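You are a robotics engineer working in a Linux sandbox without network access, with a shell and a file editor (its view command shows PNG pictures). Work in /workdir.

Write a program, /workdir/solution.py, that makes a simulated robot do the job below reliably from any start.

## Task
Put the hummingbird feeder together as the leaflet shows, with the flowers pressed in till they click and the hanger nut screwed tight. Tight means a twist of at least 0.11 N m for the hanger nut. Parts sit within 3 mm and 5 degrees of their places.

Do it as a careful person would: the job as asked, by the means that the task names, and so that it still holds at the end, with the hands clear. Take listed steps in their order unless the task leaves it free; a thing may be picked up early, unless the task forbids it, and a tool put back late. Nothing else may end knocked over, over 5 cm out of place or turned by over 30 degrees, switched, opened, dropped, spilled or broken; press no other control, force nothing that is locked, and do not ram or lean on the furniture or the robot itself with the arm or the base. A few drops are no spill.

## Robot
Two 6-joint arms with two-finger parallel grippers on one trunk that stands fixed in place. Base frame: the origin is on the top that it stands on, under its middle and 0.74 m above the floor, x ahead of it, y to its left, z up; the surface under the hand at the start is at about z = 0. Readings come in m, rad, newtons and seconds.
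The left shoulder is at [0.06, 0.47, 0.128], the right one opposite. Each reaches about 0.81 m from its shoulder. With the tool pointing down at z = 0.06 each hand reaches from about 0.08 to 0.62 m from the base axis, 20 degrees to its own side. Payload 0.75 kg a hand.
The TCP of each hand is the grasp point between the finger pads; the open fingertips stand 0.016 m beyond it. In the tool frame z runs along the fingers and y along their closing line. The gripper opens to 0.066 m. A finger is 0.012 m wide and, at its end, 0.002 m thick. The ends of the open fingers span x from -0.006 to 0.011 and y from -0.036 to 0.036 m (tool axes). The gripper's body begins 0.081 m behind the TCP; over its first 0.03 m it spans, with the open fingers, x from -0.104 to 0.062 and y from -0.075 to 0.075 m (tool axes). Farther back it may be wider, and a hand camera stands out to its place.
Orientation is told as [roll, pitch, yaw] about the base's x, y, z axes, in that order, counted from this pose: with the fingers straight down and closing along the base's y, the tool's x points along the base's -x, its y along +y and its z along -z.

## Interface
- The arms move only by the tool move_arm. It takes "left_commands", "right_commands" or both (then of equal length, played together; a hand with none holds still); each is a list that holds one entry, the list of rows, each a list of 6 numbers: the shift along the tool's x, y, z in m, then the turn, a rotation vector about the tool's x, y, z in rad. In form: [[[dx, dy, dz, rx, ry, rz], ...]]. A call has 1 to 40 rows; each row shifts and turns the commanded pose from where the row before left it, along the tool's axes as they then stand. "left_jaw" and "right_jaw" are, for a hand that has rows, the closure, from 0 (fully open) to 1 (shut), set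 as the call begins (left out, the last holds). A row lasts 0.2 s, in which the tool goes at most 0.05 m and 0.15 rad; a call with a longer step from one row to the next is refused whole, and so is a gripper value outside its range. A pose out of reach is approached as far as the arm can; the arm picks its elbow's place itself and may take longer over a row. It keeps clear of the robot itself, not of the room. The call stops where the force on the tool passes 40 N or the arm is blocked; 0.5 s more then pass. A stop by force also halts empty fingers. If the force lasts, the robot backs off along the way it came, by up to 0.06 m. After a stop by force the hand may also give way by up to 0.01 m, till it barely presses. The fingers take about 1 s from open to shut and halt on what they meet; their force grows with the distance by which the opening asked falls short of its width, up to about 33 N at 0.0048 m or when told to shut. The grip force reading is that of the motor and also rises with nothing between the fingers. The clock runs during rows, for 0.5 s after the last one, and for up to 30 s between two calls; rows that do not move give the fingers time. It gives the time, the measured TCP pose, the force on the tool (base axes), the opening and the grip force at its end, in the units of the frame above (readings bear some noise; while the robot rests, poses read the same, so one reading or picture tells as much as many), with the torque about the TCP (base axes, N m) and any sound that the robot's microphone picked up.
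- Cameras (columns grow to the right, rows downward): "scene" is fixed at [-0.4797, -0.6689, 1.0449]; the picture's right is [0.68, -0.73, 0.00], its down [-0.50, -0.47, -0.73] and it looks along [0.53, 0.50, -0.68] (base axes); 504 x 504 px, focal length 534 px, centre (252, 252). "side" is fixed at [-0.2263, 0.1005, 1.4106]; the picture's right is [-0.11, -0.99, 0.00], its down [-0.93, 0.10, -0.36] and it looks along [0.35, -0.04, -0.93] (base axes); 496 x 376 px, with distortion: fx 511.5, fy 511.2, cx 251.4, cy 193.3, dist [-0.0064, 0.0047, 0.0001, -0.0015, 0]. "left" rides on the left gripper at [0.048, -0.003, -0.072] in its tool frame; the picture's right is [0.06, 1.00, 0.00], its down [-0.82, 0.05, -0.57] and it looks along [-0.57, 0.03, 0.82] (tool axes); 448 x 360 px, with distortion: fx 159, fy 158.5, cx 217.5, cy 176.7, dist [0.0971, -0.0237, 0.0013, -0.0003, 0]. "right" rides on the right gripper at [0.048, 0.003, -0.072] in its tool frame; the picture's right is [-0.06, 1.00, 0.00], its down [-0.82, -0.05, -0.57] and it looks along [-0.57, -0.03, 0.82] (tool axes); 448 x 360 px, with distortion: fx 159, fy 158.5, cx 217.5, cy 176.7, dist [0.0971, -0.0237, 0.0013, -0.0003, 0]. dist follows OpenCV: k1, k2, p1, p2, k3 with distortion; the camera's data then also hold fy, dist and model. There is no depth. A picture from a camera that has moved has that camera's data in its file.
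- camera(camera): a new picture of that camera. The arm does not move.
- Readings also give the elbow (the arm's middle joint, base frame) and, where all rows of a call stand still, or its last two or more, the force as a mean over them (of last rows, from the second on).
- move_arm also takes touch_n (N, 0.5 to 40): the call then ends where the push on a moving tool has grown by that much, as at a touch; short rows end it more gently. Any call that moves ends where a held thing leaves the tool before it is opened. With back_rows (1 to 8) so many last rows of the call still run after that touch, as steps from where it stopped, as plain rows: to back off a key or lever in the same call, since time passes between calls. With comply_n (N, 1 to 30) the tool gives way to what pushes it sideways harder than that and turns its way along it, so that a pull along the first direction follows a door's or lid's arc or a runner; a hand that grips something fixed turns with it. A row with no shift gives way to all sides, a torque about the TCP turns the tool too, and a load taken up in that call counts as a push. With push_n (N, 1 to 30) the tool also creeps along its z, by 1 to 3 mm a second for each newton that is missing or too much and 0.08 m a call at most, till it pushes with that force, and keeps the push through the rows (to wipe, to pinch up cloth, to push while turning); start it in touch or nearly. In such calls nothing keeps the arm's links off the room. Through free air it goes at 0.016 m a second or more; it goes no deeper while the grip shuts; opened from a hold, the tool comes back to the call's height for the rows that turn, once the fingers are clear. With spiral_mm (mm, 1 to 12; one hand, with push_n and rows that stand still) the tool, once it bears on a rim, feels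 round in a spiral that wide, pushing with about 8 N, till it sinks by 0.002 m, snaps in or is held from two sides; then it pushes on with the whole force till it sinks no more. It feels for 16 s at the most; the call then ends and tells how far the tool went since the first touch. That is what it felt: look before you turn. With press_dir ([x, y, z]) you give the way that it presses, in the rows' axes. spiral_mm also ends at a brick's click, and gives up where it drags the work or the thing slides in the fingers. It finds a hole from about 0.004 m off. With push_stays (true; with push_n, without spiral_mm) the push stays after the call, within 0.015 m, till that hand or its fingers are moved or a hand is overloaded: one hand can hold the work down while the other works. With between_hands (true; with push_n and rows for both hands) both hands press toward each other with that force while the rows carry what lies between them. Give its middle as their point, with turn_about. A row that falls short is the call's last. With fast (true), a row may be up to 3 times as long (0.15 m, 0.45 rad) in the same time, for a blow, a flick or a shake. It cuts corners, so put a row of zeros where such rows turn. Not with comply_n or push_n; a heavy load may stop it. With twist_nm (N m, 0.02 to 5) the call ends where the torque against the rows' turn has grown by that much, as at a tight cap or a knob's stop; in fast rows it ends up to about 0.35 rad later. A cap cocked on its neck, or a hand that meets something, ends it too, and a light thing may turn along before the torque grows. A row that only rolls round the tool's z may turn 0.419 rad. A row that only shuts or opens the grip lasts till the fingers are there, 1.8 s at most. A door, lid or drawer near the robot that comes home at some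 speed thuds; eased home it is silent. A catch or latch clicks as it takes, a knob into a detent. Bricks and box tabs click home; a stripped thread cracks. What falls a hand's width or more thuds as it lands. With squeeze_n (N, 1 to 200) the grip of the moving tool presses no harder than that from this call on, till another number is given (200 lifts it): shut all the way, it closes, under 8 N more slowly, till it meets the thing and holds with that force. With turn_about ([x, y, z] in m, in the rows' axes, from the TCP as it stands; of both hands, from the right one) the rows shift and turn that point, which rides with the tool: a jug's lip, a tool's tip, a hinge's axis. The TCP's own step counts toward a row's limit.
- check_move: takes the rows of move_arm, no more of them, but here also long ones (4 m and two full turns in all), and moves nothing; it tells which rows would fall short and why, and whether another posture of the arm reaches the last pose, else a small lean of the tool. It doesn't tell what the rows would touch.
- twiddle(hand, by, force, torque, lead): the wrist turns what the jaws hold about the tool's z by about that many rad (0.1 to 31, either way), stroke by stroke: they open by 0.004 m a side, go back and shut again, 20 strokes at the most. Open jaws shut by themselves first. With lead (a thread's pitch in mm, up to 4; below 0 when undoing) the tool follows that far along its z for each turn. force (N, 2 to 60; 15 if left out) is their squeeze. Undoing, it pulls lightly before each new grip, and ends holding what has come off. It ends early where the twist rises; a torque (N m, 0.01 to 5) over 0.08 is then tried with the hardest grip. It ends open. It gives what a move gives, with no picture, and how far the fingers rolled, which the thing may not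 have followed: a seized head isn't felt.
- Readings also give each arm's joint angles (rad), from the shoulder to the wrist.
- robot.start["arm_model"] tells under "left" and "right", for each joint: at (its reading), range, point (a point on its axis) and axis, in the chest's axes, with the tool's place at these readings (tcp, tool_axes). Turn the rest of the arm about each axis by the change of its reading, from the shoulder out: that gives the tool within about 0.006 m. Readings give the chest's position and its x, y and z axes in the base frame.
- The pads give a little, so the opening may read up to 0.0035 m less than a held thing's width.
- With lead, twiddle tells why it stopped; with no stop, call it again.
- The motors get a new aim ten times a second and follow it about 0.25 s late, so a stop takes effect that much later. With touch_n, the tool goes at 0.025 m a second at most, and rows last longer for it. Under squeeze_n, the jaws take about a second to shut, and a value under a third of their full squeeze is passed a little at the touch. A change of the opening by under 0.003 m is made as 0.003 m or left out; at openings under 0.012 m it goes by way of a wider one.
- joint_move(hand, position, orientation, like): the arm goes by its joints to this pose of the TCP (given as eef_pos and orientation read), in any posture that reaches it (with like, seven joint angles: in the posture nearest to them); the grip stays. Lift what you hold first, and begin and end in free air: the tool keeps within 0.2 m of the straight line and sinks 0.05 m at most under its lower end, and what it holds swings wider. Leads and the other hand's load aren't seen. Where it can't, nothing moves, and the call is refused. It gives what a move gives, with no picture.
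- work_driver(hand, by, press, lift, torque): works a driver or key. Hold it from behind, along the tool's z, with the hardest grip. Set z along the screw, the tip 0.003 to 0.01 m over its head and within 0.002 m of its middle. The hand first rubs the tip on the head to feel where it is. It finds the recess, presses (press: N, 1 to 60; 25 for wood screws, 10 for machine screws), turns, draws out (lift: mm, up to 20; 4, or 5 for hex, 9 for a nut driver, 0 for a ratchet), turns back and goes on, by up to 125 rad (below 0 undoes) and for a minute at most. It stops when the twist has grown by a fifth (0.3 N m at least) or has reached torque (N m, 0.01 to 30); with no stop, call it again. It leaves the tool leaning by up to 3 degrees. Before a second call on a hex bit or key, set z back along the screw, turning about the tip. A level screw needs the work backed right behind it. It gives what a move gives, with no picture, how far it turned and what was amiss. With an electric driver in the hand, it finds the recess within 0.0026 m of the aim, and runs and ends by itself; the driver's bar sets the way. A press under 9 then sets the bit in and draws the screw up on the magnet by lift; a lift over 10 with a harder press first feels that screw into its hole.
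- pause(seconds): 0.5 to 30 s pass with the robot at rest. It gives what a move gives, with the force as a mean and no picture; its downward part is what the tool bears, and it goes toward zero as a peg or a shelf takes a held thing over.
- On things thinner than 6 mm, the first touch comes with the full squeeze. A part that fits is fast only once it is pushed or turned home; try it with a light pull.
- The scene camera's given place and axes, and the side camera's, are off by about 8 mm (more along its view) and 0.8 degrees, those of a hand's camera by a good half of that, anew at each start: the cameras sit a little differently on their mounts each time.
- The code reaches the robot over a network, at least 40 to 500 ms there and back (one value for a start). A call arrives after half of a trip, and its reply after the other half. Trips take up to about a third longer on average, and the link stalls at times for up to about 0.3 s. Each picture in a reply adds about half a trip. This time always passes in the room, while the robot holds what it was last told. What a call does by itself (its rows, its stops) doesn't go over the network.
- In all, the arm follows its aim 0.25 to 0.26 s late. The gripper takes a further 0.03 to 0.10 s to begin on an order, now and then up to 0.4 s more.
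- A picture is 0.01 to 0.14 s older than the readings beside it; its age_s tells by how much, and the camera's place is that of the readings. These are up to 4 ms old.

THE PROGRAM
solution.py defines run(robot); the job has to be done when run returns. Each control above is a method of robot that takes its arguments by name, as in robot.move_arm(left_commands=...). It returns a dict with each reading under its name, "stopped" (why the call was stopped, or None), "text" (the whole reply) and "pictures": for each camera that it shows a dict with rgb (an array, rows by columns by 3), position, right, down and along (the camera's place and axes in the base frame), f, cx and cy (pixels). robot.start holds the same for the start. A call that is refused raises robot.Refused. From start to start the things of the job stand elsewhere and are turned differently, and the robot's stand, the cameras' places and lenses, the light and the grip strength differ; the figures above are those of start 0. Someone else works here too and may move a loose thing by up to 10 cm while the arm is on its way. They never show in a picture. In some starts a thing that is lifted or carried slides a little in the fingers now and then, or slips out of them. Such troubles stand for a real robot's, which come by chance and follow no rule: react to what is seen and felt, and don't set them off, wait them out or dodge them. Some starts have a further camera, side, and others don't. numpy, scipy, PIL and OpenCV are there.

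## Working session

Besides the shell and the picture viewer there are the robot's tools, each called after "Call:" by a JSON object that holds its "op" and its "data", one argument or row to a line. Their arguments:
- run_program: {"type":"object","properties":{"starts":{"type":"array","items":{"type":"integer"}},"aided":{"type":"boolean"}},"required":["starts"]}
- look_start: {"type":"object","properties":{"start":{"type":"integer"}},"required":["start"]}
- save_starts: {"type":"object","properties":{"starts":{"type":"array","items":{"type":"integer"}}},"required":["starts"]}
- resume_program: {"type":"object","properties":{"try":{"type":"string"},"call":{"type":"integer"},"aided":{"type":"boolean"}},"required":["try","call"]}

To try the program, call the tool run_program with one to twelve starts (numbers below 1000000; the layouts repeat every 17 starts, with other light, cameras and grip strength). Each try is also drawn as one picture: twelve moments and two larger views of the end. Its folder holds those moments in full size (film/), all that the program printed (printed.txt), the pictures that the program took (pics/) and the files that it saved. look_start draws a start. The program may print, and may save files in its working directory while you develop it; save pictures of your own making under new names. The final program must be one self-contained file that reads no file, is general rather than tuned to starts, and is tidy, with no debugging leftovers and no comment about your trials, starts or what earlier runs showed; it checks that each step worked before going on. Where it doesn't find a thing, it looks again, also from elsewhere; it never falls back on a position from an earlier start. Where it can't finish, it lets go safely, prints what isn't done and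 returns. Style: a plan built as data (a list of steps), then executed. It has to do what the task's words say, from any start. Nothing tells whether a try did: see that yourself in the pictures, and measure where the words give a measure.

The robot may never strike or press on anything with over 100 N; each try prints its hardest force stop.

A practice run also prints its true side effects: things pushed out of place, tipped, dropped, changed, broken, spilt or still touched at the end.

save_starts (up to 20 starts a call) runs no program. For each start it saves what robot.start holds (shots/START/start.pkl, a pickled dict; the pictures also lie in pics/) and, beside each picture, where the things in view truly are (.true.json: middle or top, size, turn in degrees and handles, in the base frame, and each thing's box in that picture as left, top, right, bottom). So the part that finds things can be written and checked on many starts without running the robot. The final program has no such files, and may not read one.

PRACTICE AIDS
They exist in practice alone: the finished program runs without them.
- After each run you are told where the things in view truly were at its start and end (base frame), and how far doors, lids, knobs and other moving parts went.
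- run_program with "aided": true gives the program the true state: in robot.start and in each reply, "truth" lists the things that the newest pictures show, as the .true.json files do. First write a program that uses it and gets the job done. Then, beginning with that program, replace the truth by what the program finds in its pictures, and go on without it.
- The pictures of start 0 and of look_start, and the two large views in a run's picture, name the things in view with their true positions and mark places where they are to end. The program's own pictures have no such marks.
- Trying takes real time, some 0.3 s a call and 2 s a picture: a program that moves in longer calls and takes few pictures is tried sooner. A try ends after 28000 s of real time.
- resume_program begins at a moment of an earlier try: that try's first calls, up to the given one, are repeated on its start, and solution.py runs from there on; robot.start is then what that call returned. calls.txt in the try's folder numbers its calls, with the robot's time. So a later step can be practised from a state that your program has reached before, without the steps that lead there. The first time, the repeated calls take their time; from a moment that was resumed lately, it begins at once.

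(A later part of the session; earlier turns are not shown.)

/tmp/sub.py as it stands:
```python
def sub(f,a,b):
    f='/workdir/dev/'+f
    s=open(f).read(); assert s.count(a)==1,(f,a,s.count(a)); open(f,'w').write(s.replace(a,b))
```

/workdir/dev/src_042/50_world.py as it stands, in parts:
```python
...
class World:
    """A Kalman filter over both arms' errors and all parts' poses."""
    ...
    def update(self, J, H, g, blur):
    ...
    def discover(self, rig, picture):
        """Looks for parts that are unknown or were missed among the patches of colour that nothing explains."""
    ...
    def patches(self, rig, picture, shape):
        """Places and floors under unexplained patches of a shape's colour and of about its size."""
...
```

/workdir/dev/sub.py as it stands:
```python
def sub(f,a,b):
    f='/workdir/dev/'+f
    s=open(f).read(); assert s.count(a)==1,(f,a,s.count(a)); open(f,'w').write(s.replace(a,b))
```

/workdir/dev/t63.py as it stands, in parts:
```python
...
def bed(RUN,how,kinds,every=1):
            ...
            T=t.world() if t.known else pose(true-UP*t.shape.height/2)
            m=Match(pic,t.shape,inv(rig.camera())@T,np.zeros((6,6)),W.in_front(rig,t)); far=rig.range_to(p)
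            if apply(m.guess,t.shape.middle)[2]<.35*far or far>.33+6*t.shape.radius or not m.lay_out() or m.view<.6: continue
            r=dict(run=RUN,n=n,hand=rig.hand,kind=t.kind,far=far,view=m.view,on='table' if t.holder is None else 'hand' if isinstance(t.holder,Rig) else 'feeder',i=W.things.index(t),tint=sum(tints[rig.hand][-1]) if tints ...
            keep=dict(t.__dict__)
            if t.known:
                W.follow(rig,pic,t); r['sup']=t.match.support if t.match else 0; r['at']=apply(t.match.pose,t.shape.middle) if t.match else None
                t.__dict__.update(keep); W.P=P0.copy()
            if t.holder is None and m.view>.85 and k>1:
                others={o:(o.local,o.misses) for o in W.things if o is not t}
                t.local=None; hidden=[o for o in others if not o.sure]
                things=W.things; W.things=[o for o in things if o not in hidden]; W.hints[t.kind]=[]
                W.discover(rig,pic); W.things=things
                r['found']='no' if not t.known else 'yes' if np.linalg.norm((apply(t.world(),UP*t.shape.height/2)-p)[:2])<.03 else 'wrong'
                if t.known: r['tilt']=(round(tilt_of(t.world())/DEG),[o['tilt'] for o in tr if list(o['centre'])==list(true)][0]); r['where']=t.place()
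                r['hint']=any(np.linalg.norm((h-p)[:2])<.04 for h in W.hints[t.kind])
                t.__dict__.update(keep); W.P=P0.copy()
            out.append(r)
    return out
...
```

```bash
cd /workdir/dev; cat src/45_match.py src/50_world.py
```

```text
class Match:
    """A shape fitted to a picture's edges, from a guess of its pose in the camera's frame and that guess's covariance.

    `x` is the nudge of the guess that fits best; `H` and `g` are the picture's evidence on it in information form.
    `support` is the share of the outline that was found, `view` the share that could be seen at all.
    """

    def __init__(self, picture, shape, guess, prior, others=()):
        self.picture, self.shape, self.guess, self.prior, self.others = picture, shape, guess, prior, others
        self.x, self.H, self.g = np.zeros(6), np.zeros((6, 6)), np.zeros(6)
        self.support = self.spin_support = self.view = self.count = 0
        self.pixel = np.linalg.norm(apply(guess, shape.middle)) / picture.lens.focal[0]

    @property
    def pose(self):
        return nudged(self.guess, self.x)

    def lay_out(self):
        """Picks the edge points that the camera should see; false if they are too few."""
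        T, lens = self.pose, self.picture.lens
        X, side, kind, hue, spun = self.shape.edges(pos(inv(T)), lens.focal[0])
        telling = kind <= HOLE
        if telling.sum() < 6:
            return False
        C = apply(T, X)
        keep = self.picture.free(lens.project(C))
        depth = np.linalg.norm(C, axis=1)
        beside = unit(C + side @ rot(T).T * (1.5 * depth / lens.focal[0])[:, None])
        for other, at in self.others:
            near = keep & (np.linalg.norm(np.cross(beside, apply(at, other.middle)), axis=1) < other.size)
            if near.any():
                hit = other.cast(pos(inv(at)), beside[near] @ rot(at))
                keep[near] = hit > depth[near] - 3 * MM - 3 * self.pixel
                alike = np.isfinite(hit) & ((other.colour == self.shape.colour) | (self.shape.colour == CLEAR))
                kind[near] = np.where(alike & (kind[near] == OUTLINE), STEP, kind[near])
        self.view = keep[telling].mean()
        self.points, self.side, self.kind, self.hue, self.spun = (v[keep] for v in (X, side, kind, hue, spun))
        self.count = (self.kind <= HOLE).sum()
        return self.count >= 8

    def linearise(self):
        T, lens = self.pose, self.picture.lens
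        C, side = apply(T, self.points), self.side @ rot(T).T
        slopes = lens.slopes(C)
        normal = unit((slopes @ np.cross(side, C)[..., None])[:, ::-1, 0] * [1, -1])
        pull = (normal[:, None] @ slopes)[:, 0]
        sign = np.sign((pull * side).sum(1))[:, None]
        self.uv, self.normal = lens.project(C), normal * sign
        self.J = np.c_[pull, np.cross(C - pos(T), pull)] * sign

    def slide(self):
        """Finds the shape's colour by sliding its outline about; gives what is left of the covariance."""
        centre = apply(self.pose, self.shape.middle)
        slope = self.picture.lens.slopes(centre)
        J = np.c_[slope, np.cross(centre - pos(self.pose), slope)]
        S = J @ self.prior @ J.T + np.eye(2)
        reach = min(3.2 * np.sqrt(np.linalg.eigvalsh(S)[1]), 70)
        pick = np.nonzero((self.kind == OUTLINE) & (self.hue == self.shape.colour) & (self.hue != MIRROR))[0]
        if reach < 5 or len(pick) < 8:
            return self.prior
        pick = pick[::len(pick) // 70 + 1]
        step = max(reach / 24, 1)
        shifts = np.dstack(np.meshgrid(*[np.arange(-reach, reach, step)] * 2)).reshape(-1, 2)
        unlikely = (shifts @ np.linalg.inv(S) * shifts).sum(1)
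        shifts, unlikely = shifts[unlikely < 11], unlikely[unlikely < 11]
        colour = cv2.GaussianBlur(self.picture.maps[self.shape.colour], (0, 0), 0.5 * step + 0.3)
        at, across = self.uv[pick] + shifts[:, None], self.normal[pick] * (1 + 0.5 * step)
        score = ((sample(colour, at - across) - sample(colour, at + across)) * self.picture.free(at)).mean(1)
        gain = self.prior @ J.T @ np.linalg.inv(S)
        self.x = gain @ shifts[np.argmax(score - 0.008 * unlikely)]
        return self.prior - gain @ J @ self.prior

    def measure(self, reach):
        self.linearise()
        self.offset, self.clear = self.picture.find_edges(self.uv, self.normal, self.kind, self.hue, reach)
        found = (self.clear > 0.25) & (np.abs(self.offset) < np.clip(0.7 * MM / self.pixel, 0.9, 1.5))
        self.support = found[self.kind <= HOLE].mean()
        self.spin_support = found[self.spun].sum() / max(self.spun.sum(), 8)

    def solve(self, reach):
        """One robust step; two further unknowns take up the blur's swelling of outlines and holes."""
        A = np.c_[self.J, self.kind == OUTLINE, self.kind == HOLE]
        target, rest = self.offset + self.J @ self.x, self.offset
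        trust = self.clear * np.where(self.kind <= HOLE, 1, 0.5) * min(1, 60 / len(A)) / 0.4 ** 2
        for scale in (reach, 0.4 * reach, 0.25 * reach):
            weight = trust / (1 + (rest / scale) ** 2)
            H, g = A.T @ (A * weight[:, None]) + np.diag([0] * 6 + [16, 8]), A.T @ (weight * target)
            share = H[:6, 6:] @ np.linalg.inv(H[6:, 6:])
            self.H, self.g = H[:6, :6] - share @ H[6:, :6], g[:6] - share @ g[6:]
            self.x = self.prior @ np.linalg.solve(self.H @ self.prior + np.eye(6), self.g)
            rest = target - A @ np.r_[self.x, np.linalg.solve(H[6:, 6:], g[6:] - H[6:, :6] @ self.x)]

    def fit(self):
        if not self.lay_out():
            return self
        self.linearise()
        left = self.slide()
        reach = int(np.clip(2.5 * np.sqrt((self.J @ left * self.J).sum(1).mean()) + 1, 2, 9))
        for k, now in enumerate([r for r in (9, 6, 4, 3) if r <= reach + 1] + [2, 2]):
            if k % 2 == 0 and self.x.any() and not self.lay_out():
                self.support = 0
                return self
            self.measure(now)
            self.solve(now)
        self.measure(2)
        return self

    def spin(self):
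        """The turn about its own axis at which a fivefold shape's features lie best."""
        def score(angle):
            trial = Match(self.picture, self.shape, self.pose @ pose(R=turn(2, angle)), self.prior, self.others)
            if not trial.lay_out():
                return 0
            trial.measure(4)
            return (trial.clear * np.exp(-(trial.offset / 2.5) ** 2))[trial.spun].sum() / max(trial.spun.sum(), 8)

        return max(np.arange(-FIFTH / 2, FIFTH / 2, FIFTH / (16 if self.shape.radius > 0.03 else 6)), key=score)

    def renumber(self, like):
        """Turns the guess of a fivefold shape by as many fifths as bring it nearest to another pose."""
        fifths = np.round(azimuth((inv(self.guess) @ like)[:3, 0]) / FIFTH)
        self.guess = self.guess @ pose(R=turn(2, fifths * FIFTH))

    def filled(self):
        """How well the fitted shape and its colour cover each other, from 0 to 1; a thin loop counts more than by its size."""
        T, lens, shape, looped = self.pose, self.picture.lens, self.shape, len(self.shape.loose) > 0
        centre = apply(T, shape.middle / (1 + looped))
        steps = np.linspace(-1, 1, 22 + 16 * looped) * min(shape.size * (1 + 0.3 * looped), 1.3 * shape.radius if shape.five else 1)
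        rays = unit(centre + np.dstack(np.meshgrid(steps, steps)).reshape(-1, 2) @ facing(centre)[:, :2].T)
        rays = rays[self.picture.free(lens.project(rays))]
        if not len(rays):
            return 0
        colour = sample(self.picture.maps[shape.colour], lens.project(rays))
        body = np.isfinite(shape.cast(pos(inv(T)), rays @ rot(T)))
        loop, fit = np.zeros(len(rays), bool), 1.0
        if looped:
            beside = np.ones(lens.size[::-1], np.uint8)
            blank(beside, lens, apply(T, shape.hull[shape.hull[:, 2] <= shape.middle[2]]))
            beside = sample(beside, lens.project(rays)) > 0
            loop = np.linalg.norm(np.cross(rays, apply(T, UP * shape.loose[:, 1].mean())), axis=1) < shape.loose[:, 0].max() + self.pixel
            fit -= 0.2 * ramp((0.07 - colour[beside & loop]).sum(), 0, 4) + 0.2 * ramp(colour[beside & ~loop].sum(), 2, 12)
        colour = colour > 0.25
        return fit * min(1.0, 1.25 * (colour & body).sum() / max(body.sum() + 1.5 * (colour & ~body & ~loop).sum(), 1))

    def judged(self):
        return self.support * self.filled() if self.view > 0.45 else 0

    def blur(self):
        """Covariance of what the shape's model leaves open, however sharp the picture."""
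        centre = apply(self.pose, self.shape.middle)
        across = 0.1 * MM + 0.1 * self.pixel
        return spread([across, across, across + 0.003 * np.linalg.norm(centre)], 2 * across / self.shape.radius, facing(centre))


# ---------------------------------------------------------------- what is where

PART_KINDS = ['basin', 'cover', 'shade', 'stopper', 'moat', 'tube', 'nut'] + ['flower'] * 5
PAD = np.array([0.004, 0, 0.011])
STATES = 2 * 24 + 6 * len(PART_KINDS)
JOINT_PLAY = 0.0008


class Rig:
    """An arm as it truly stands: offsets and play of its joints, and how its camera and its base are seated."""

    def __init__(self, hand, start, first):
        self.hand, self.index = hand, np.arange(first, first + 24)
        self.shoulder = np.round(np.add(start['arm_model'][hand]['point'][1], start['chest position']), 3)
        self.offset, self.play, self.seat, self.base = np.zeros(6), np.zeros(6), pose(), pose(self.shoulder)
        self.lens = Lens(start['pictures'][hand])
        self.q, self.opening = read_joints(start, hand), start[hand + '_grip_width']
        self.mounts, self.shunned = [], []
        self.note_mount(read_tool(start, hand), told_pose(start['pictures'][hand]))

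    def note_mount(self, tool, camera):
        self.mounts.append(inv(tool) @ camera)
        mounts = np.array(self.mounts)
        self.mount = pose(np.median(pos(mounts), 0), Rotation.from_matrix(rot(mounts)).mean().as_matrix())

    def shun(self):
        """Notes that a try in the present posture came to nothing."""
        self.shunned.append(self.q.copy())

    def distaste(self, q):
        return sum(np.exp(-(((q - bad) * JOINT_LEVERS) ** 2).sum(-1) / 0.15 ** 2) for bad in self.shunned)

    def effort(self, q):
        """What counts against a posture: that it is far off, and that it was tried in vain."""
        return 0.5 * np.sqrt(np.linalg.norm((q - self.q) * JOINT_LEVERS, axis=-1)) + self.distaste(q)

    def read(self, tool):
        self.q = solve_joints(self.shoulder, tool, self.q)

    def chain(self, q):
        points, axes, T = linkage(np.zeros(3), q + self.offset)
        return apply(self.base, points), axes @ rot(self.base).T, self.base @ T

    def joints_for(self, T, like=None):
        """The joint readings at which the tool truly has these poses."""
        return solve_joints(np.zeros(3), inv(self.base) @ T, None if like is None else like + self.offset) - self.offset

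    def world(self):
        return self.chain(self.q + self.play)[2]

    def eye(self):
        return self.seat @ self.mount

    def camera(self):
        return self.world() @ self.eye()

    def range_to(self, place):
        return np.linalg.norm(place - pos(self.camera()))

    def jacobian(self, camera=False):
        points, axes, T = self.chain(self.q + self.play)
        J, joints = np.zeros((6, STATES)), twists(axes, points)
        J[:, self.index] = np.c_[joints, joints, nudges(T, pos(T @ self.seat)) * camera, nudges(pose(), pos(self.base))]
        return J

    def correct(self, x):
        self.offset, self.play = self.offset + x[:6], self.play + x[6:12]
        self.seat, self.base = nudged(self.seat, x[12:18]), nudged(self.base, x[18:])


class Thing:
    """A part. Its pose is relative to its holder: the table (None), a Rig, or the Thing that it is fitted to."""

    def __init__(self, kind, first):
        self.kind, self.shape, self.index = kind, SHAPES[kind], np.arange(first, first + 6)
        self.holder = self.local = self.match = None
        self.sightings = self.misses = self.tries = 0
        self.done, self.guesses, self.judged_from, self.upset = False, [], np.inf, kind in ('flower', 'nut')

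    @property
    def known(self):
        return self.local is not None

    @property
    def sure(self):
        return self.known and not self.misses

    @property
    def big(self):
        return self.shape.radius > 0.05

    def forget(self):
        self.local, self.judged_from = None, np.inf

    def frame(self):
        return pose() if self.holder is None else self.holder.world()

    def world(self):
        return self.frame() @ self.local

    def rides(self, other):
        return self.holder is other or isinstance(self.holder, Thing) and self.holder.rides(other)

    def with_riders(self, world):
        return [thing for thing in world.known() if thing is self or thing.rides(self)]

    def covered(self, world):
        """The height up to which other parts are stacked on this one."""
        return max((pos(t.local)[2] + t.shape.height + 0.003 for t in world.known() if t.holder is self), default=0.0)

    def place(self):
        return apply(self.world(), self.shape.middle)

    def floor(self):
        return apply(self.world(), self.shape.hull)[:, 2].min()

    def jacobian(self):
        J = np.zeros((6, STATES)) if self.holder is None else self.holder.jacobian()
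        J[:, self.index] = nudges(self.frame(), pos(self.world()))
        return J

    def correct(self, x):
        if self.known:
            self.local = nudged(self.local, x)

    def slack(self):
        """Covariance of a small move that may have happened unseen."""
        if self.holder is None:
            return table_spread(self.shape, rot(self.local), 0.03 if self.misses and self.kind == 'basin' else 0.003, 0.12)
        if isinstance(self.holder, Rig):
            return pivoted(spread([2 * MM, 1 * MM, 2 * MM], [0.03, 0.08, 0.03]), pos(self.local) - PAD)
        return spread([0.4 * MM, 0.4 * MM, 2 * MM], [0.01, 0.01, 0.1]) if not self.done else spread(0.2 * MM, [0.002, 0.002, 0.1])


def table_spread(shape, R, shift, spin):
    """Covariance for a part that rests on the table."""
    level = R[2, 2] > 0.98
    lean = 0.001 if level and shape.radius > 0.02 else 0.015 if level else 0.04
    return spread([shift, shift, 0.15 * MM if level else 0.6 * MM], [lean, lean, spin])


class World:
    """A Kalman filter over both arms' errors and all parts' poses."""

    def __init__(self, start):
        self.rigs = {hand: Rig(hand, start, 24 * k) for k, hand in enumerate(HANDS)}
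        self.things = [Thing(kind, 48 + 6 * k) for k, kind in enumerate(PART_KINDS)]
        self.fixtures, self.hints = {}, {kind: [] for kind in SHAPES}
        rig = np.r_[[0.025, 0.015, 0.015, 0.065, 0.04, 0.04], [JOINT_PLAY] * 6, [0.0045] * 3, [0.008] * 3,
                    [0.009, 0.004, 0.003], [0.006] * 3]
        self.P = np.diag(np.r_[rig, rig, np.zeros(STATES - 48)] ** 2)

    def all_of(self, kind):
        return [thing for thing in self.things if thing.kind == kind]

    def __getitem__(self, kind):
        return self.all_of(kind)[0]

    def known(self):
        return [thing for thing in self.things if thing.known]

    def reset(self, index, covariance):
        self.P[index], self.P[:, index] = 0, 0
        self.P[np.ix_(index, index)] = covariance

    def loosen(self, thing, covariance):
        self.P[np.ix_(thing.index, thing.index)] += covariance

    def put(self, thing, holder, T, covariance):
        """Gives a part a new holder and a new pose in the base frame."""
        thing.holder, thing.misses, thing.guesses = holder, 0, []
        thing.local = inv(thing.frame()) @ T
        self.reset(thing.index, covariance)

    def lose(self, thing, guesses):
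        """Takes a part for lost under where it was; guesses are holders and poses on them where it may have landed."""
        T = thing.shape.resting(thing.place(), turn(2, azimuth(thing.world()[:3, 0])))
        self.put(thing, None, T, table_spread(thing.shape, rot(T), 0.004, 0.1))
        thing.misses, thing.guesses, thing.upset = 1, guesses, True

    def release(self, thing):
        """Takes a part for lying loose where it is."""
        thing.local, thing.holder = thing.world(), None
        self.reset(thing.index, spread(2 * MM, 0.05))

    def relative(self, rig, thing):
        """A part's pose in a hand camera's frame, and how it changes with the filter's states."""
        camera, T = rig.camera(), thing.world()
        J = thing.jacobian() - rig.jacobian(camera=True)
        return inv(camera) @ T, np.r_[rot(camera).T @ (J[:3] + np.cross(J[3:].T, pos(T)).T), rot(camera).T @ J[3:]]

    def surprise(self, J, match):
        """How unlikely a match is by the filter's lights, as a squared number of deviations."""
        S = J @ self.P @ J.T + match.blur()
        x = S @ np.linalg.solve(match.H @ S + np.eye(6), match.g)
        return x @ np.linalg.solve(S, x) + (x - match.x) @ match.H @ (x - match.x)

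    def update(self, J, H, g, blur):
        PJ = self.P @ J.T
        mix = np.linalg.inv(H @ (J @ PJ + blur) + np.eye(6))
        x = PJ @ mix @ g
        self.P -= PJ @ mix @ H @ PJ.T
        self.P = (self.P + self.P.T) / 2
        for item in list(self.rigs.values()) + self.things:
            item.correct(x[item.index])

    def in_front(self, rig, but=None):
        """The other parts, as seen from a hand's camera."""
        back = inv(rig.camera())
        return [(thing.shape, back @ thing.world()) for thing in self.things if (thing.sure or thing.holder is rig) and thing is not but]

    def observe(self, rig, data):
        """Takes in a hand camera's picture: follows the known parts, then looks for the others."""
        rig.read(told_pose(data) @ inv(rig.mount))
        rig.play = np.zeros(6)
        self.reset(rig.index[6:12], np.eye(6) * JOINT_PLAY ** 2)
        picture = Picture(data['rgb'], rig.lens, rig.camera())
        for thing in self.things:
            thing.match = None
            if thing.holder is rig:
                sliding = 2 * MM if thing.shape.radius > 0.024 else 0.7 * MM
                self.loosen(thing, spread(UP * sliding, 0, rot(rig.world()).T))
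        for thing in sorted(self.known(), key=lambda t: (t.misses, -min(t.sightings, 3))):
            self.follow(rig, picture, thing)
            if thing.match and rig.range_to(thing.place()) < 0.75 * thing.judged_from:
                self.recheck(rig, picture, thing)
        self.discover(rig, picture)
        return picture

    def follow(self, rig, picture, thing):
        guess, J = self.relative(rig, thing)
        centre = apply(guess, thing.shape.middle)
        far = np.linalg.norm(centre)
        if centre[2] < 0.35 * far - thing.shape.size or far > 0.33 + 7 * thing.shape.radius:
            return
        basin, others = self['basin'], self.in_front(rig, thing)
        loose = [thing, basin] if thing.big and thing.holder is basin and basin.match is None else [thing]
        prior = J @ self.P @ J.T + sum(J[:, part.index] @ part.slack() @ J[:, part.index].T for part in loose)
        shape = SHINY_NUT if thing.kind == 'nut' and thing.holder is not None else thing.shape
        match = Match(picture, shape, guess, prior, others).fit()
        may_spin = thing.shape.five and not isinstance(thing.holder, Thing) and abs(axis_of(thing.world())[2]) > 0.9
        if may_spin and match.support > 0.4 and match.spin_support < 0.5:
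            spin = match.spin()
            better = Match(picture, thing.shape, guess @ pose(R=turn(2, spin)), prior, others).fit()
            if better.spin_support > max(match.spin_support + 0.2, 0.5) and better.spun.sum() > 13:
                match, thing.local = better, thing.local @ pose(R=turn(2, spin))
                self.loosen(thing, spread(0, [0, 0, 0.2], rot(thing.local)))
        if match.support < 0.55:
            thing.misses += match.support < 0.4 and match.view > 0.6 and match.count > 14
            return
        if match.view < 0.25 and match.count < 40:
            return
        if self.surprise(J, match) > 20:
            unmoved = Match(picture, shape, match.guess, J @ self.P @ J.T + match.blur(), others).fit()
            if match.support > unmoved.support + 0.12:
                for part in loose:
                    self.loosen(part, 4 * part.slack())
            else:
                match = unmoved
        self.accept(thing, match, J)
        loose[-1].misses = 0

    def accept(self, thing, match, J):
        doubt = max(1, self.surprise(J, match) / 8)
        self.update(J, match.H / doubt, match.g / doubt, match.blur() * doubt)
        thing.match, thing.misses = match, 0
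        thing.sightings += 1

    def identify(self, rig, picture, thing, place, floor, others):
        """Tries the ways in which a part can lie on a level floor about a place; gives the best match.
        Its less usual ways need more proof from afar, and unless it is easily upset or has fallen."""
        camera, shape, proof = rig.camera(), thing.shape, max(rig.range_to(place) / 0.15, 1) * (1 if thing.upset else 4)
        axes, matches = np.kron(np.eye(2), rot(camera).T), []

        def attempt(rest, yaw, about, shift, spin):
            R = turn(2, yaw) @ shape.rests[rest]
            prior = axes @ table_spread(shape, R, shift, spin) @ axes.T + spread(1.5 * MM, 0.015)
            match = Match(picture, shape, inv(camera) @ shape.resting(about, R, floor), prior + self.doubt(rig, place), others).fit()
            match.merit = match.judged() * (1, 0.94, 0.92, 0.78)[rest] ** proof
            matches.append(match)
            return match

        lying = [rest for rest, R in enumerate(shape.rests) if abs(R[2, 2]) < 0.98]
        for rest, R in enumerate(shape.rests):
            if rest in lying:
                tried = [attempt(rest, yaw, place, 0.3 * shape.radius, 0.3) for yaw in np.arange(8) * np.pi / 4]
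                for match in sorted(tried, key=lambda match: -match.merit)[:2]:
                    T = camera @ match.pose
                    attempt(lying[0], azimuth(axis_of(T)), apply(T, shape.middle), 0.15 * shape.radius, 0.2)
                continue
            first = attempt(rest, 0, place, 0.3 * shape.radius, 0.05)
            if shape.five and first.support > 0.25:
                T = camera @ first.pose
                yaw = azimuth((rot(T) @ turn(2, first.spin()))[:, 0]) - azimuth(R[:, 0])
                attempt(rest, yaw, apply(T, shape.middle), 0.1 * shape.radius, 0.1).merit *= 1.1
            if max(match.merit for match in matches) > 0.8:
                break
        return max(matches, key=lambda match: match.merit)

    def doubt(self, rig, place):
        """Covariance that the arm's errors give to the table under a place, in the camera's frame."""
        camera, J = rig.camera(), rig.jacobian(camera=True)
        J = np.r_[J[:3] + np.cross(J[3:].T, place).T, J[3:]] * np.array([0, 0, 1, 1, 1, 0])[:, None]
        J = np.kron(np.eye(2), rot(camera).T) @ J
        return J @ self.P @ J.T

    def adopt(self, rig, thing, match):
        """Takes a match for a part that lies loose, whatever was known of it before."""
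        if thing.kind == 'basin' and thing.known:
            match.renumber(inv(rig.camera()) @ thing.world())
        T = rig.camera() @ match.guess
        self.put(thing, None, T, table_spread(thing.shape, rot(T), 0.1, 0.5))
        thing.sightings, thing.judged_from = 0, rig.range_to(thing.place())
        self.accept(thing, match, self.relative(rig, thing)[1])

    def recheck(self, rig, picture, thing):
        """Judges anew how a loose part lies."""
        if thing.holder is not None or thing.kind == 'basin':
            return
        match = self.identify(rig, picture, thing, thing.place(), thing.floor(), self.in_front(rig, thing))
        if match.merit < 0.5:
            return
        thing.judged_from = rig.range_to(thing.place())
        if thing.match is None or (angle_between(axis_of(match.pose), axis_of(thing.match.pose)) > 0.2
                                   and match.merit > thing.match.judged() + 0.08 * (thing.kind == 'nut')):
            self.adopt(rig, thing, match)

    def try_guesses(self, rig, picture, thing):
        """Looks for a lost part at the places on the feeder where it may have landed."""
        camera, others, found = rig.camera(), self.in_front(rig, thing), []
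        for holder, local in thing.guesses:
            prior = spread([2 * MM, 2 * MM, 3 * MM], [0.08, 0.08, 0.3], rot(camera).T)
            match = Match(picture, thing.shape, inv(camera) @ holder.world() @ local, prior, others).fit()
            if thing.shape.five and match.support > 0.3:
                match = Match(picture, thing.shape, match.pose @ pose(R=turn(2, match.spin())), prior, others).fit()
            found.append((match.judged(), holder, match))
        merit, holder, match = max(found, key=lambda item: item[0])
        if merit > 0.55:
            self.put(thing, holder, camera @ match.guess, spread([2 * MM, 2 * MM, 4 * MM], [0.1, 0.1, 0.3]))
            self.accept(thing, match, self.relative(rig, thing)[1])

    def discover(self, rig, picture):
        """Looks for parts that are unknown or were missed among the patches of colour that nothing explains."""
        for thing in self.things:
            if not thing.sure and thing.guesses:
                self.try_guesses(rig, picture, thing)
        for kind in dict.fromkeys(thing.kind for thing in self.things if not thing.sure and thing.holder is None):
            shape = SHAPES[kind]
            for place, floor in self.patches(rig, picture, shape):
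                wanted = [thing for thing in self.all_of(kind) if not thing.sure and thing.holder is None]
                if not wanted or any(np.linalg.norm(t.place() - place) < 0.7 * shape.radius for t in self.all_of(kind) if t.sure):
                    continue
                thing = min(wanted, key=lambda t: np.linalg.norm(t.place() - place) if t.known else 0.04)
                match = self.identify(rig, picture, thing, place, floor, self.in_front(rig))
                self.hints[kind] = [hint for hint in self.hints[kind] if np.linalg.norm(hint - place) > 0.03]
                if match.merit > 0.55:
                    self.adopt(rig, thing, match)
                elif match.merit > 0.2:
                    self.hints[kind].append(place)

    def floors(self, shape):
        """The levels on which a part may lie, from the top down, each with a test of whether a place is over it."""
        cover = self['cover']
        if cover.known and shape.radius < 0.025 and cover.holder is self['basin']:
            centre = apply(cover.world(), UP * PLATE)
            yield centre[2], lambda place: np.linalg.norm((place - centre)[:2]) < cover.shape.radius
        yield 0.0, on_table

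    def patches(self, rig, picture, shape):
        """Places and floors under unexplained patches of a shape's colour and of about its size."""
        camera, lens = rig.camera(), rig.lens
        mask = ((picture.maps[shape.colour] > 0.4) & (picture.blocked == 0)).astype(np.uint8)
        for other, at in self.in_front(rig):
            if other.colour == shape.colour or {other.colour, shape.colour} in ({WHITE, CLEAR}, {YELLOW, BRASS}):
                blank(mask, lens, apply(at, other.hull[other.hull[:, 2] < 0.1]))
            if other.height > 0.1:
                blank(mask, lens, apply(at, np.concatenate([5 * MM * COMPASS + UP * z for z in np.arange(0.02, 0.21, 0.02)])))
        for name, fixture in self.fixtures.items():
            if name == 'leaflet' or shape.colour in (WHITE, CLEAR):
                blank(mask, lens, apply(inv(camera), fixture.outline()))
        mask = cv2.morphologyEx(cv2.morphologyEx(mask, cv2.MORPH_CLOSE, disc(3)), cv2.MORPH_OPEN, disc(3))
        _, labels, stats, centres = cv2.connectedComponentsWithStats(mask)
        places = []
        for label in 1 + np.argsort(-stats[1:, 4])[:25]:
            area, level = stats[label, 4], min(shape.middle[2], 0.02) if shape.five else shape.middle[2]
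            for floor, over in self.floors(shape):
                place = at_height(camera, lens.rays(centres[label]), floor + level)
                if over(place):
                    break
            if area < 25 or not over(place) or rig.range_to(place) > 0.35 + 6 * shape.radius:
                continue
            hull = apply(inv(camera), shape.hull[shape.hull[:, 2] < 0.1] + place - UP * level)
            expected = cv2.contourArea(cv2.convexHull(np.float32(lens.project(hull))))
            if 0.25 * expected < area < 1.8 * expected and picture.toned(shape.colour, labels == label):
                places.append((place, floor))
        return places[:7]


def blank(mask, lens, points):
    """Clears what the hull of some points in the camera's frame covers of a mask."""
    points = points[points[:, 2] > 0.2 * np.linalg.norm(points, axis=1)]
    if len(points) > 2:
        hull = cv2.convexHull(np.int32(np.round(lens.project(points))))
        cv2.fillConvexPoly(mask, hull, 0)
        cv2.polylines(mask, [hull], True, 0, 3)
```

```bash
cd /workdir/dev; cat src/00_head.py src/29_shapes_head.py src/31_shapes.py src/75_survey.py src/90_plan.py
```

```text
"""Assembles a hummingbird feeder with two arms and their hand cameras.

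Models of the parts are fitted to the hand cameras' pictures. One Kalman filter holds the parts' poses together with
the arms' errors, so every look also calibrates the arms. Grasps and paths are searched for against that model.
"""

from dataclasses import dataclass
from itertools import product
from typing import Callable

import cv2
import numpy as np
from scipy.sparse.csgraph import dijkstra
from scipy.spatial.distance import cdist
from scipy.spatial.transform import Rotation

# ---------------------------------------------------------------- the parts

FIFTH = 2 * np.pi / 5
RED, YELLOW, GREEN, BLUE, WHITE, CLEAR, BRASS, MIRROR = range(8)
OUTLINE, HOLE, STEP, CREASE = range(4)
GRID, GRID_REACH = 0.5 * MM, 0.08


AXIS = (0, 0)
NUT_BODY = [(0, 0), (13.8, 0), (13.9, 15.6), (12, 18.5), (0, 18.5)]
SHAPES = {
    'basin': Shape(RED, [
        (AXIS, [(0, 0), (66, 0), (67.4, 2.5), (67.7, 27.2), (64, 27), (64, 4), (7.7, 4), (7.7, 20), (5.5, 23), (0, 23)], RED),
        (AXIS, hoop(89.8, 17.1, 3.1), RED),
        (AXIS, [(0, 23), (2.8, 23), (2.8, 193.6), (2, 194.8), (0, 194.8)], BRASS)],
        bars=[(*a, 17.2, *b, 17.2, 2.9) for a, b in zip(fivefold(71), fivefold(84))], rests=[0], five=True),
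    'cover': Shape(RED, [
        (AXIS, [(3.85, 7.3), (58, 7.3), (58, 0), (63, 0), (63, 7.3), (68.7, 7.3), (68.5, 12.5), (28.1, 13), (27.8, 26.6),
                (26.2, 27), (26.2, 13), (3.85, 13)], RED)],
        marks=[(c, 4.25, 13, HOLE, RED) for c in fivefold(48)] + [(AXIS, 3.85, 13, HOLE, RED)], rests=[0, 180], five=True),
    'tube': Shape(CLEAR, [(AXIS, [(22, 0), (24.7, 0), (25.1, 85.2), (22, 85.2)], CLEAR)], rests=[0, 90]),
    'stopper': Shape(WHITE, [(AXIS, [(3.65, 0), (21.5, 0), (21.5, 7.5), (27, 7.5), (27.05, 17), (3.65, 17)], WHITE)],
                     marks=[(AXIS, 3.65, 17, HOLE, WHITE)], rests=[0, 180]),
    'shade': Shape(GREEN, [
        (AXIS, [(3.65, 7), (12, 7), (12, 15), (75.1, 0.6), (75.1, 3.1), (45, 13.6), (13.6, 21.5), (13.7, 41.1), (3.65, 41.1)],
         GREEN)],
        marks=[(AXIS, 3.65, 41.1, HOLE, GREEN)], rests=[0]),
    'moat': Shape(BLUE, [
        (AXIS, [(3.65, 0), (21.2, 0), (21.9, 19.3), (19, 19.3), (19, 3), (7.4, 3), (7.7, 22.1), (3.65, 22.1)], BLUE)],
        marks=[(AXIS, 3.65, 22.1, HOLE, BLUE)], rests=[0, 90, 180]),
    'flower': Shape(YELLOW, [(c, [(0, 16.4), (5.65, 16.4), (5.78, 24.6), (0, 24.6)], YELLOW) for c in fivefold(8)] + [
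        (AXIS, [(0, 0), (2.5, 0), (3.6, 1.8), (3.6, 11.8), (8, 11.8), (8.1, 16.6), (5, 24.5), (0, 24.5)], YELLOW)],
        marks=[(AXIS, 4.7, 25, OUTLINE, WHITE)], rests=[0, 60, 180, 90], five=True),
    'nut': Shape(BRASS, [(AXIS, NUT_BODY, BRASS)], loose=[(0, 18), (7, 20), (10, 27), (7, 35), (0, 37)], rests=[90, 0, 119]),
}
# Off the table the nut mirrors what is round it, so that only its edges tell.
SHINY_NUT = Shape(MIRROR, [(AXIS, NUT_BODY, MIRROR)], marks=[(AXIS, *rim, OUTLINE, MIRROR) for rim in NUT_BODY[2:4]],
                  loose=[(0, 21), (5, 24), (5, 31), (0, 34)])
PLATE = 0.013
COLLAR = Shape(RED, [(AXIS, [(26.2, 0), (28.6, 0), (28.6, 27), (26.2, 27)], RED)])
# ---------------------------------------------------------------- looking round

# Poses of the right hand (x, y, z in m; yaw, pitch, roll in degrees), mirrored for the left.
SURVEY = [(0.30, -0.10, 0.27, 25, 0, 0), (0.24, -0.13, 0.26, 150, 10, 15), (0.17, -0.27, 0.24, 185, 5, -10),
          (0.27, -0.43, 0.24, 95, 20, 25), (0.40, -0.40, 0.25, 15, 0, -20), (0.42, -0.27, 0.27, -60, 25, 20),
          (0.30, -0.22, 0.25, -95, 30, 0), (0.33, -0.24, 0.25, 40, -10, 20)]
CELL = 0.003
RACK, LEAFLET, LEAFLET_LEAN = (0.056, 0.226, 0.022), (0.193, 0.42, 0.265), 23 * DEG


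def survey_joints(rig):
    side = 1 if rig.hand == 'right' else -1
    x, y, z, yaw, pitch, roll = np.array(SURVEY).T
    R = turn(2, side * yaw * DEG) @ turn(0, side * roll * DEG) @ tool_axes(0, pitch * DEG)
    return solve_joints(rig.shoulder, pose(np.c_[x, side * y, z], R))


def level_grid(low, high, step, z=0.0):
    return np.stack(np.meshgrid(*(np.arange(a, b, step) for a, b in zip(low, high)), [z], indexing='ij'), -1)[:, :, 0]


def top_view(world, views, z):
    """The points of a level plane, and how pale they look on the whole where no part stands."""
    P = level_grid(TABLE_LOW, TABLE_HIGH, CELL, z)
    total, weights = np.zeros((2,) + P.shape[:2])
    for camera, picture in views:
        C = apply(inv(camera), P)
        uv = picture.lens.project(C)
        weight = picture.free(uv) / (C * C).sum(-1)
        total, weights = total + weight * sample(np.float32(ramp(picture.pale, 0, 0.2)), uv), weights + weight
    for place, radius in [(t.place(), t.shape.radius + 0.006) for t in world.known()] + [(np.zeros(3), 0.07)]:
        total[np.linalg.norm((P - place)[..., :2], axis=-1) < radius] = 0
    return P, np.float32(total / (weights + 1e-9))


def best_patch(P, pale, size, yaws, open_behind=False):
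    """The pose at which a pale rectangle stands out best from what is round it, and how well it does."""
    offsets, found = level_grid([-0.252] * 2, [0.2535] * 2, CELL), []
    for yaw in yaws:
        X = offsets @ turn(2, yaw)
        beyond = np.abs(X[..., :2]) - np.array(size[:2]) / 2
        out = beyond.max(-1)
        inside, ring = out < 0, (out > 0.004) & (out < 0.022) & ~(open_behind & (X[..., 0] > 0))
        sides, ends = ring & (beyond[..., 1] < 0), ring & (beyond[..., 0] < 0)
        kernel = inside / inside.sum() - 0.75 * sides / sides.sum() - 0.25 * ends / ends.sum()
        score = cv2.filter2D(pale, -1, np.float32(kernel), borderType=cv2.BORDER_CONSTANT)
        found.append((score.max(), pose(P.reshape(-1, 3)[score.argmax()] * [1, 1, 0], turn(2, yaw))))
    return max(found, key=lambda item: item[0])


def find_fixtures(world, views):
    """Finds the leaflet by its foot and the rack by its top."""
    world.fixtures.clear()
    score, T = best_patch(*top_view(world, views, 0.0), (0.03, LEAFLET[1]), np.arange(-40, 41, 1.5) * DEG, open_behind=True)
    if score > 0.15:
        world.fixtures['leaflet'] = Fixture(T @ pose([LEAFLET[0] / 2 - 0.015, 0, 0]), *LEAFLET, LEAFLET_LEAN)
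    P, pale = top_view(world, views, RACK[2])
    pale[(np.abs(P[..., 1]) > 0.54) | (P[..., 0] > 0.62) | (P[..., 0] < 0.03)] = 0
    for fixture in world.fixtures.values():
        pale[fixture.distance(P) < 0.03] = 0
    score, T = best_patch(P, pale, RACK, np.arange(-90, 90, 2) * DEG)
    if score > 0.15:
        world.fixtures['rack'] = Fixture(T, *RACK)


def review(world, shots):
    """Goes through the pictures again with the arms' errors as they are now known, and finds the fixtures in them."""
    views = []
    for rig, data in shots:
        picture = world.observe(rig, data)
        views.append((rig.camera(), picture))
    find_fixtures(world, views)


def forget_drawings(world):
    """Forgets parts that seem to lie under the leaflet, since they are only drawn on it; true if there were any."""
    leaflet = world.fixtures.get('leaflet')
    drawings = [thing for thing in world.known() if leaflet and leaflet.distance(thing.place()) < 0.03]
    for thing in drawings:
        thing.forget()
    return bool(drawings)
# ---------------------------------------------------------------- the plan

@dataclass
class Step:
    """Something to do, and a test of whether it is done; with no test, it is done once it has gone through."""
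    name: str
    do: Callable
    done: Callable = None
    tries: int = 6
    needed: bool = True


def stacking(kind, name):
    return Step(name, lambda job: job.stack(kind), lambda job: job.world[kind].done)


PLAN = [
    Step('find the parts', Job.look_round, tries=2),
    stacking('cover', 'put the cover on the basin'),
    *[Step(f'press in flower {k} of 5', Job.plant, lambda job, k=k: job.planted() >= k) for k in range(1, 6)],
    stacking('tube', 'put the tube into the collar'),
    stacking('stopper', 'put the stopper into the tube'),
    stacking('shade', 'put the rain shade on'),
    Step('move the feeder within reach from above', Job.make_room, tries=2, needed=False),
    stacking('moat', 'put the ant moat on'),
    Step('screw the hanger nut tight', Job.screw, lambda job: job.world['nut'].done),
    Step('look the feeder over', Job.inspect, tries=2, needed=False),
]


def attempt(action, *arguments):
    """Whether an action goes through without a setback."""
    try:
        action(*arguments)
    except Setback as setback:
        print(f'Setback: {setback}')
        return False
    return True


def carry_out(job, step):
    job.start_afresh()
    for _ in range(step.tries):
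        through = attempt(step.do, job)
        if not through:
            any(attempt(job.recover) for _ in range(3))
        if step.done(job) if step.done else through:
            return True
    return False


def run(robot):
    job = Job(robot)
    for k, step in enumerate(PLAN):
        if not carry_out(job, step) and step.needed:
            attempt(job.clear_hands)
            print('Not done:', '; '.join(left.name for left in PLAN[k:] if left.needed))
            return
    astray = [thing.kind for thing in job.world.things if not (thing.sure if thing.kind == 'basin' else seated(thing))]
    print(f'Not seen in place: {", ".join(astray)}' if astray else 'The feeder is put together.')
```

```bash
cd /workdir/dev; python3 - <<'E'
from sub import sub
sub('t63.py',"""                others={o:(o.local,o.misses) for o in W.things if o is not t}
                t.local=None; hidden=[o for o in others if not o.sure]
                things=W.things; W.things=[o for o in things if o not in hidden]; W.hints[t.kind]=[]
                W.discover(rig,pic); W.things=things
""","""                others={o:dict(o.__dict__) for o in W.things if o is not t}
                t.local=None; t.guesses=[]; W.hints[t.kind]=[]
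                for o in others:
                    if not o.sure:
                        o.guesses=[]
                        if o.holder is None: o.holder=W.rigs['left' if rig.hand=='right' else 'right']; o.local=None
                W.discover(rig,pic)
                for o,v in others.items(): o.__dict__.update(v)
""")
E
time python3 t63.py old g1 tube,stopper,moat,shade,nut,flower,cover,basin 042_start96; time python3 t63.py old g1 tube,stopper,moat,shade,nut,flower,cover,basin 042_start101; python3 t65.py old
```

```text
1 runs
basin   table  old     n  15 ok  80% sup 0.70 d 0.0/0.0 | 101l:10/13 101r:2/2
basin   hand   old     n   1 ok 100% sup 0.67 d 0.0/0.0 | 101l:1/1
basin   FIND   old     n   3 ok 100% wrong 0 tilt 0 hint 0 | 101l:3/3
shade   table  old     n   1 ok 100% sup 0.99 d 0.0/0.0 | 101r:1/1
shade   hand   old     n   3 ok 100% sup 0.93 d 0.0/0.0 | 101r:3/3
shade   feeder old     n  28 ok 100% sup 0.95 d 0.0/0.0 | 101r:4/4 101l:24/24
shade   FIND   old     n   6 ok  83% wrong 1 tilt 0 hint 0 | 101l:1/2 101r:4/4
tube    table  old     n   3 ok  67% sup 0.66 d 0.0/0.0 | 101l:2/3
tube    hand   old     n   3 ok 100% sup 0.89 d 0.0/0.0 | 101l:3/3
tube    feeder old     n   3 ok  67% sup 1.00 d 0.0/0.0 | 101r:0/1 101l:2/2
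tube    FIND   old     n   5 ok  80% wrong 0 tilt 0 hint 0 | 101l:4/5
flower  table  old     n  14 ok  71% sup 0.83 d 0.0/0.0 | 101l:8/11 101r:2/3
flower  hand   old     n  15 ok 100% sup 0.91 d 0.0/0.0 | 101l:9/9 101r:6/6
flower  feeder old     n  61 ok 100% sup 0.86 d 0.0/0.0 | 101l:40/40 101r:21/21
flower  FIND   old     n  26 ok  58% wrong 1 tilt 0 hint 3 | 101l:7/15 101r:8/11
cover   table  old     n   1 ok 100% sup 0.90 d 0.0/0.0 | 101l:1/1
cover   hand   old     n   3 ok 100% sup 0.76 d 0.0/0.0 | 101l:3/3
cover   feeder old     n  14 ok 100% sup 0.82 d 0.0/0.0 | 101l:10/10 101r:4/4
cover   FIND   old     n   4 ok 100% wrong 0 tilt 0 hint 0 | 101l:4/4
stopper table  old     n   2 ok 100% sup 0.84 d 0.0/0.0 | 101l:2/2
stopper hand   old     n   3 ok 100% sup 0.91 d 0.0/0.0 | 101l:3/3
stopper feeder old     n   2 ok  50% sup 0.90 d 0.0/0.0 | 101r:0/1 101l:1/1
stopper FIND   old     n   6 ok  67% wrong 0 tilt 0 hint 2 | 101l:4/6
nut     table  old     n   2 ok 100% sup 0.73 d 0.0/0.0 | 101r:2/2
nut     FIND   old     n  30 ok 100% wrong 0 tilt 0 hint 0 | 101r:30/30
moat    table  old     n  31 ok   6% sup 0.69 d 0.0/0.0 | 101l:0/16 101r:2/15
moat    hand   old     n   4 ok 100% sup 0.75 d 0.0/0.0 | 101r:4/4
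moat    FIND   old     n  72 ok   3% wrong 0 tilt 0 hint 48 | 101l:0/34 101r:2/38Traceback (most recent call last):
  File "/workdir/dev/t63.py", line 54, in <module>
    for RUN in sys.argv[4:]: pickle.dump(bed(RUN,how,kinds.split(','),int(os.environ.get('EVERY',1))),open('/tmp/bed/%s_%s.pkl'%(TAG,RUN),'wb'))
                                         ~~~^^^^^^^^^^^^^^^^^^^^^^^^^^^^^^^^^^^^^^^^^^^^^^^^^^^^^^^^^
  File "/workdir/dev/t63.py", line 44, in bed
    W.discover(rig,pic)
    ~~~~~~~~~~^^^^^^^^^
  File "sol", line 1035, in discover
  File "sol", line 1059, in patches
  File "sol", line 896, in in_front
  File "sol", line 785, in world
  File "sol", line 782, in frame
  File "sol", line 785, in world
ValueError: matmul: Input operand 1 does not have enough dimensions (has 0, gufunc core with signature (n?,k),(k,m?)->(n?,m?) requires 1)

real	0m18.224s
user	0m17.796s
sys	0m0.211s

real	1m0.610s
user	0m59.907s
sys	0m0.221s
```

```bash
cd /workdir/dev; python3 - <<'E'
from sub import sub
sub('t63.py',"""                        o.guesses=[]
                        if o.holder is None: o.holder=W.rigs['left' if rig.hand=='right' else 'right']; o.local=None
                W.discover(rig,pic)
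""","""                        o.guesses=[]
                        if o.holder is None and o.kind==t.kind: o.holder=W.rigs['left' if rig.hand=='right' else 'right']; o.local=None
                W.patches=lambda r_,p_,s_: World.patches(W,r_,p_,s_) if s_ is t.shape else []
                W.discover(rig,pic)
""")
sub('t63.py',"if t.holder is None and m.view>.85 and k>1:","if t.holder is None and m.view>.85 and k>1 and t.kind!='basin':")
E
time python3 t63.py old g1 tube,stopper,moat,shade,nut,flower,cover,basin 042_start96;  python3 t65.py old; cat /tmp/mk.log; cat /tmp/todo.txt | wc -l
```

```text
2 runs
basin   table  old     n  54 ok  72% sup 0.69 d 0.0/0.0 | 96l:19/30 101l:10/13 96r:8/9
basin   hand   old     n   1 ok 100% sup 0.67 d 0.0/0.0 | 101l:1/1
basin   FIND   old     n   3 ok 100% wrong 0 tilt 0 hint 0 | 101l:3/3
shade   table  old     n   1 ok 100% sup 0.99 d 0.0/0.0 | 101r:1/1
shade   hand   old     n   3 ok 100% sup 0.93 d 0.0/0.0 | 101r:3/3
shade   feeder old     n  28 ok 100% sup 0.95 d 0.0/0.0 | 101r:4/4 101l:24/24
shade   FIND   old     n  22 ok  32% wrong 15 tilt 0 hint 0 | 96l:1/14 101l:1/2 96r:1/2
tube    table  old     n   3 ok  67% sup 0.66 d 0.0/0.0 | 101l:2/3
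tube    hand   old     n   3 ok 100% sup 0.89 d 0.0/0.0 | 101l:3/3
tube    feeder old     n   3 ok  67% sup 1.00 d 0.0/0.0 | 101r:0/1 101l:2/2
tube    FIND   old     n  62 ok   6% wrong 0 tilt 0 hint 2 | 96l:0/57 101l:4/5
flower  table  old     n  34 ok  74% sup 0.77 d 0.0/0.0 | 96l:10/15 101l:8/11 101r:2/3
flower  hand   old     n  30 ok  97% sup 0.91 d 0.0/0.0 | 96r:8/9 101l:9/9 101r:6/6
flower  feeder old     n 130 ok  85% sup 0.84 d 0.0/0.0 | 96l:24/44 101l:40/40 101r:21/21
flower  FIND   old     n  55 ok  51% wrong 3 tilt 0 hint 9 | 96l:4/14 101l:7/15 96r:9/15
cover   table  old     n   3 ok 100% sup 0.85 d 0.0/0.0 | 101l:1/1 96l:2/2
cover   hand   old     n   6 ok 100% sup 0.72 d 0.0/0.0 | 101l:3/3 96l:3/3
cover   feeder old     n  27 ok  89% sup 0.80 d 0.0/0.0 | 96l:6/9 101l:10/10 101r:4/4
cover   FIND   old     n  10 ok  80% wrong 0 tilt 0 hint 1 | 96r:0/1 96l:4/5 101l:4/4
stopper table  old     n   5 ok  80% sup 0.88 d 0.0/0.0 | 96l:2/3 101l:2/2
stopper hand   old     n   3 ok 100% sup 0.91 d 0.0/0.0 | 101l:3/3
stopper feeder old     n   2 ok  50% sup 0.90 d 0.0/0.0 | 101r:0/1 101l:1/1
stopper FIND   old     n  47 ok  34% wrong 0 tilt 0 hint 12 | 96l:12/41 101l:4/6
nut     table  old     n   4 ok 100% sup 0.80 d 0.0/0.0 | 101r:2/2 96l:2/2
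nut     FIND   old     n  41 ok 100% wrong 0 tilt 0 hint 0 | 101r:30/30 96r:9/9 96l:2/2
moat    table  old     n  36 ok  19% sup 0.73 d 0.0/0.0 | 101l:0/16 101r:2/15 96r:5/5
moat    hand   old     n   4 ok 100% sup 0.75 d 0.0/0.0 | 101r:4/4
moat    FIND   old     n  96 ok  27% wrong 0 tilt 0 hint 48 | 101l:0/34 101r:2/38 96r:24/24
031_start37 94
031_start38 90
52
real	1m4.887s
user	1m4.285s
sys	0m0.275s
```

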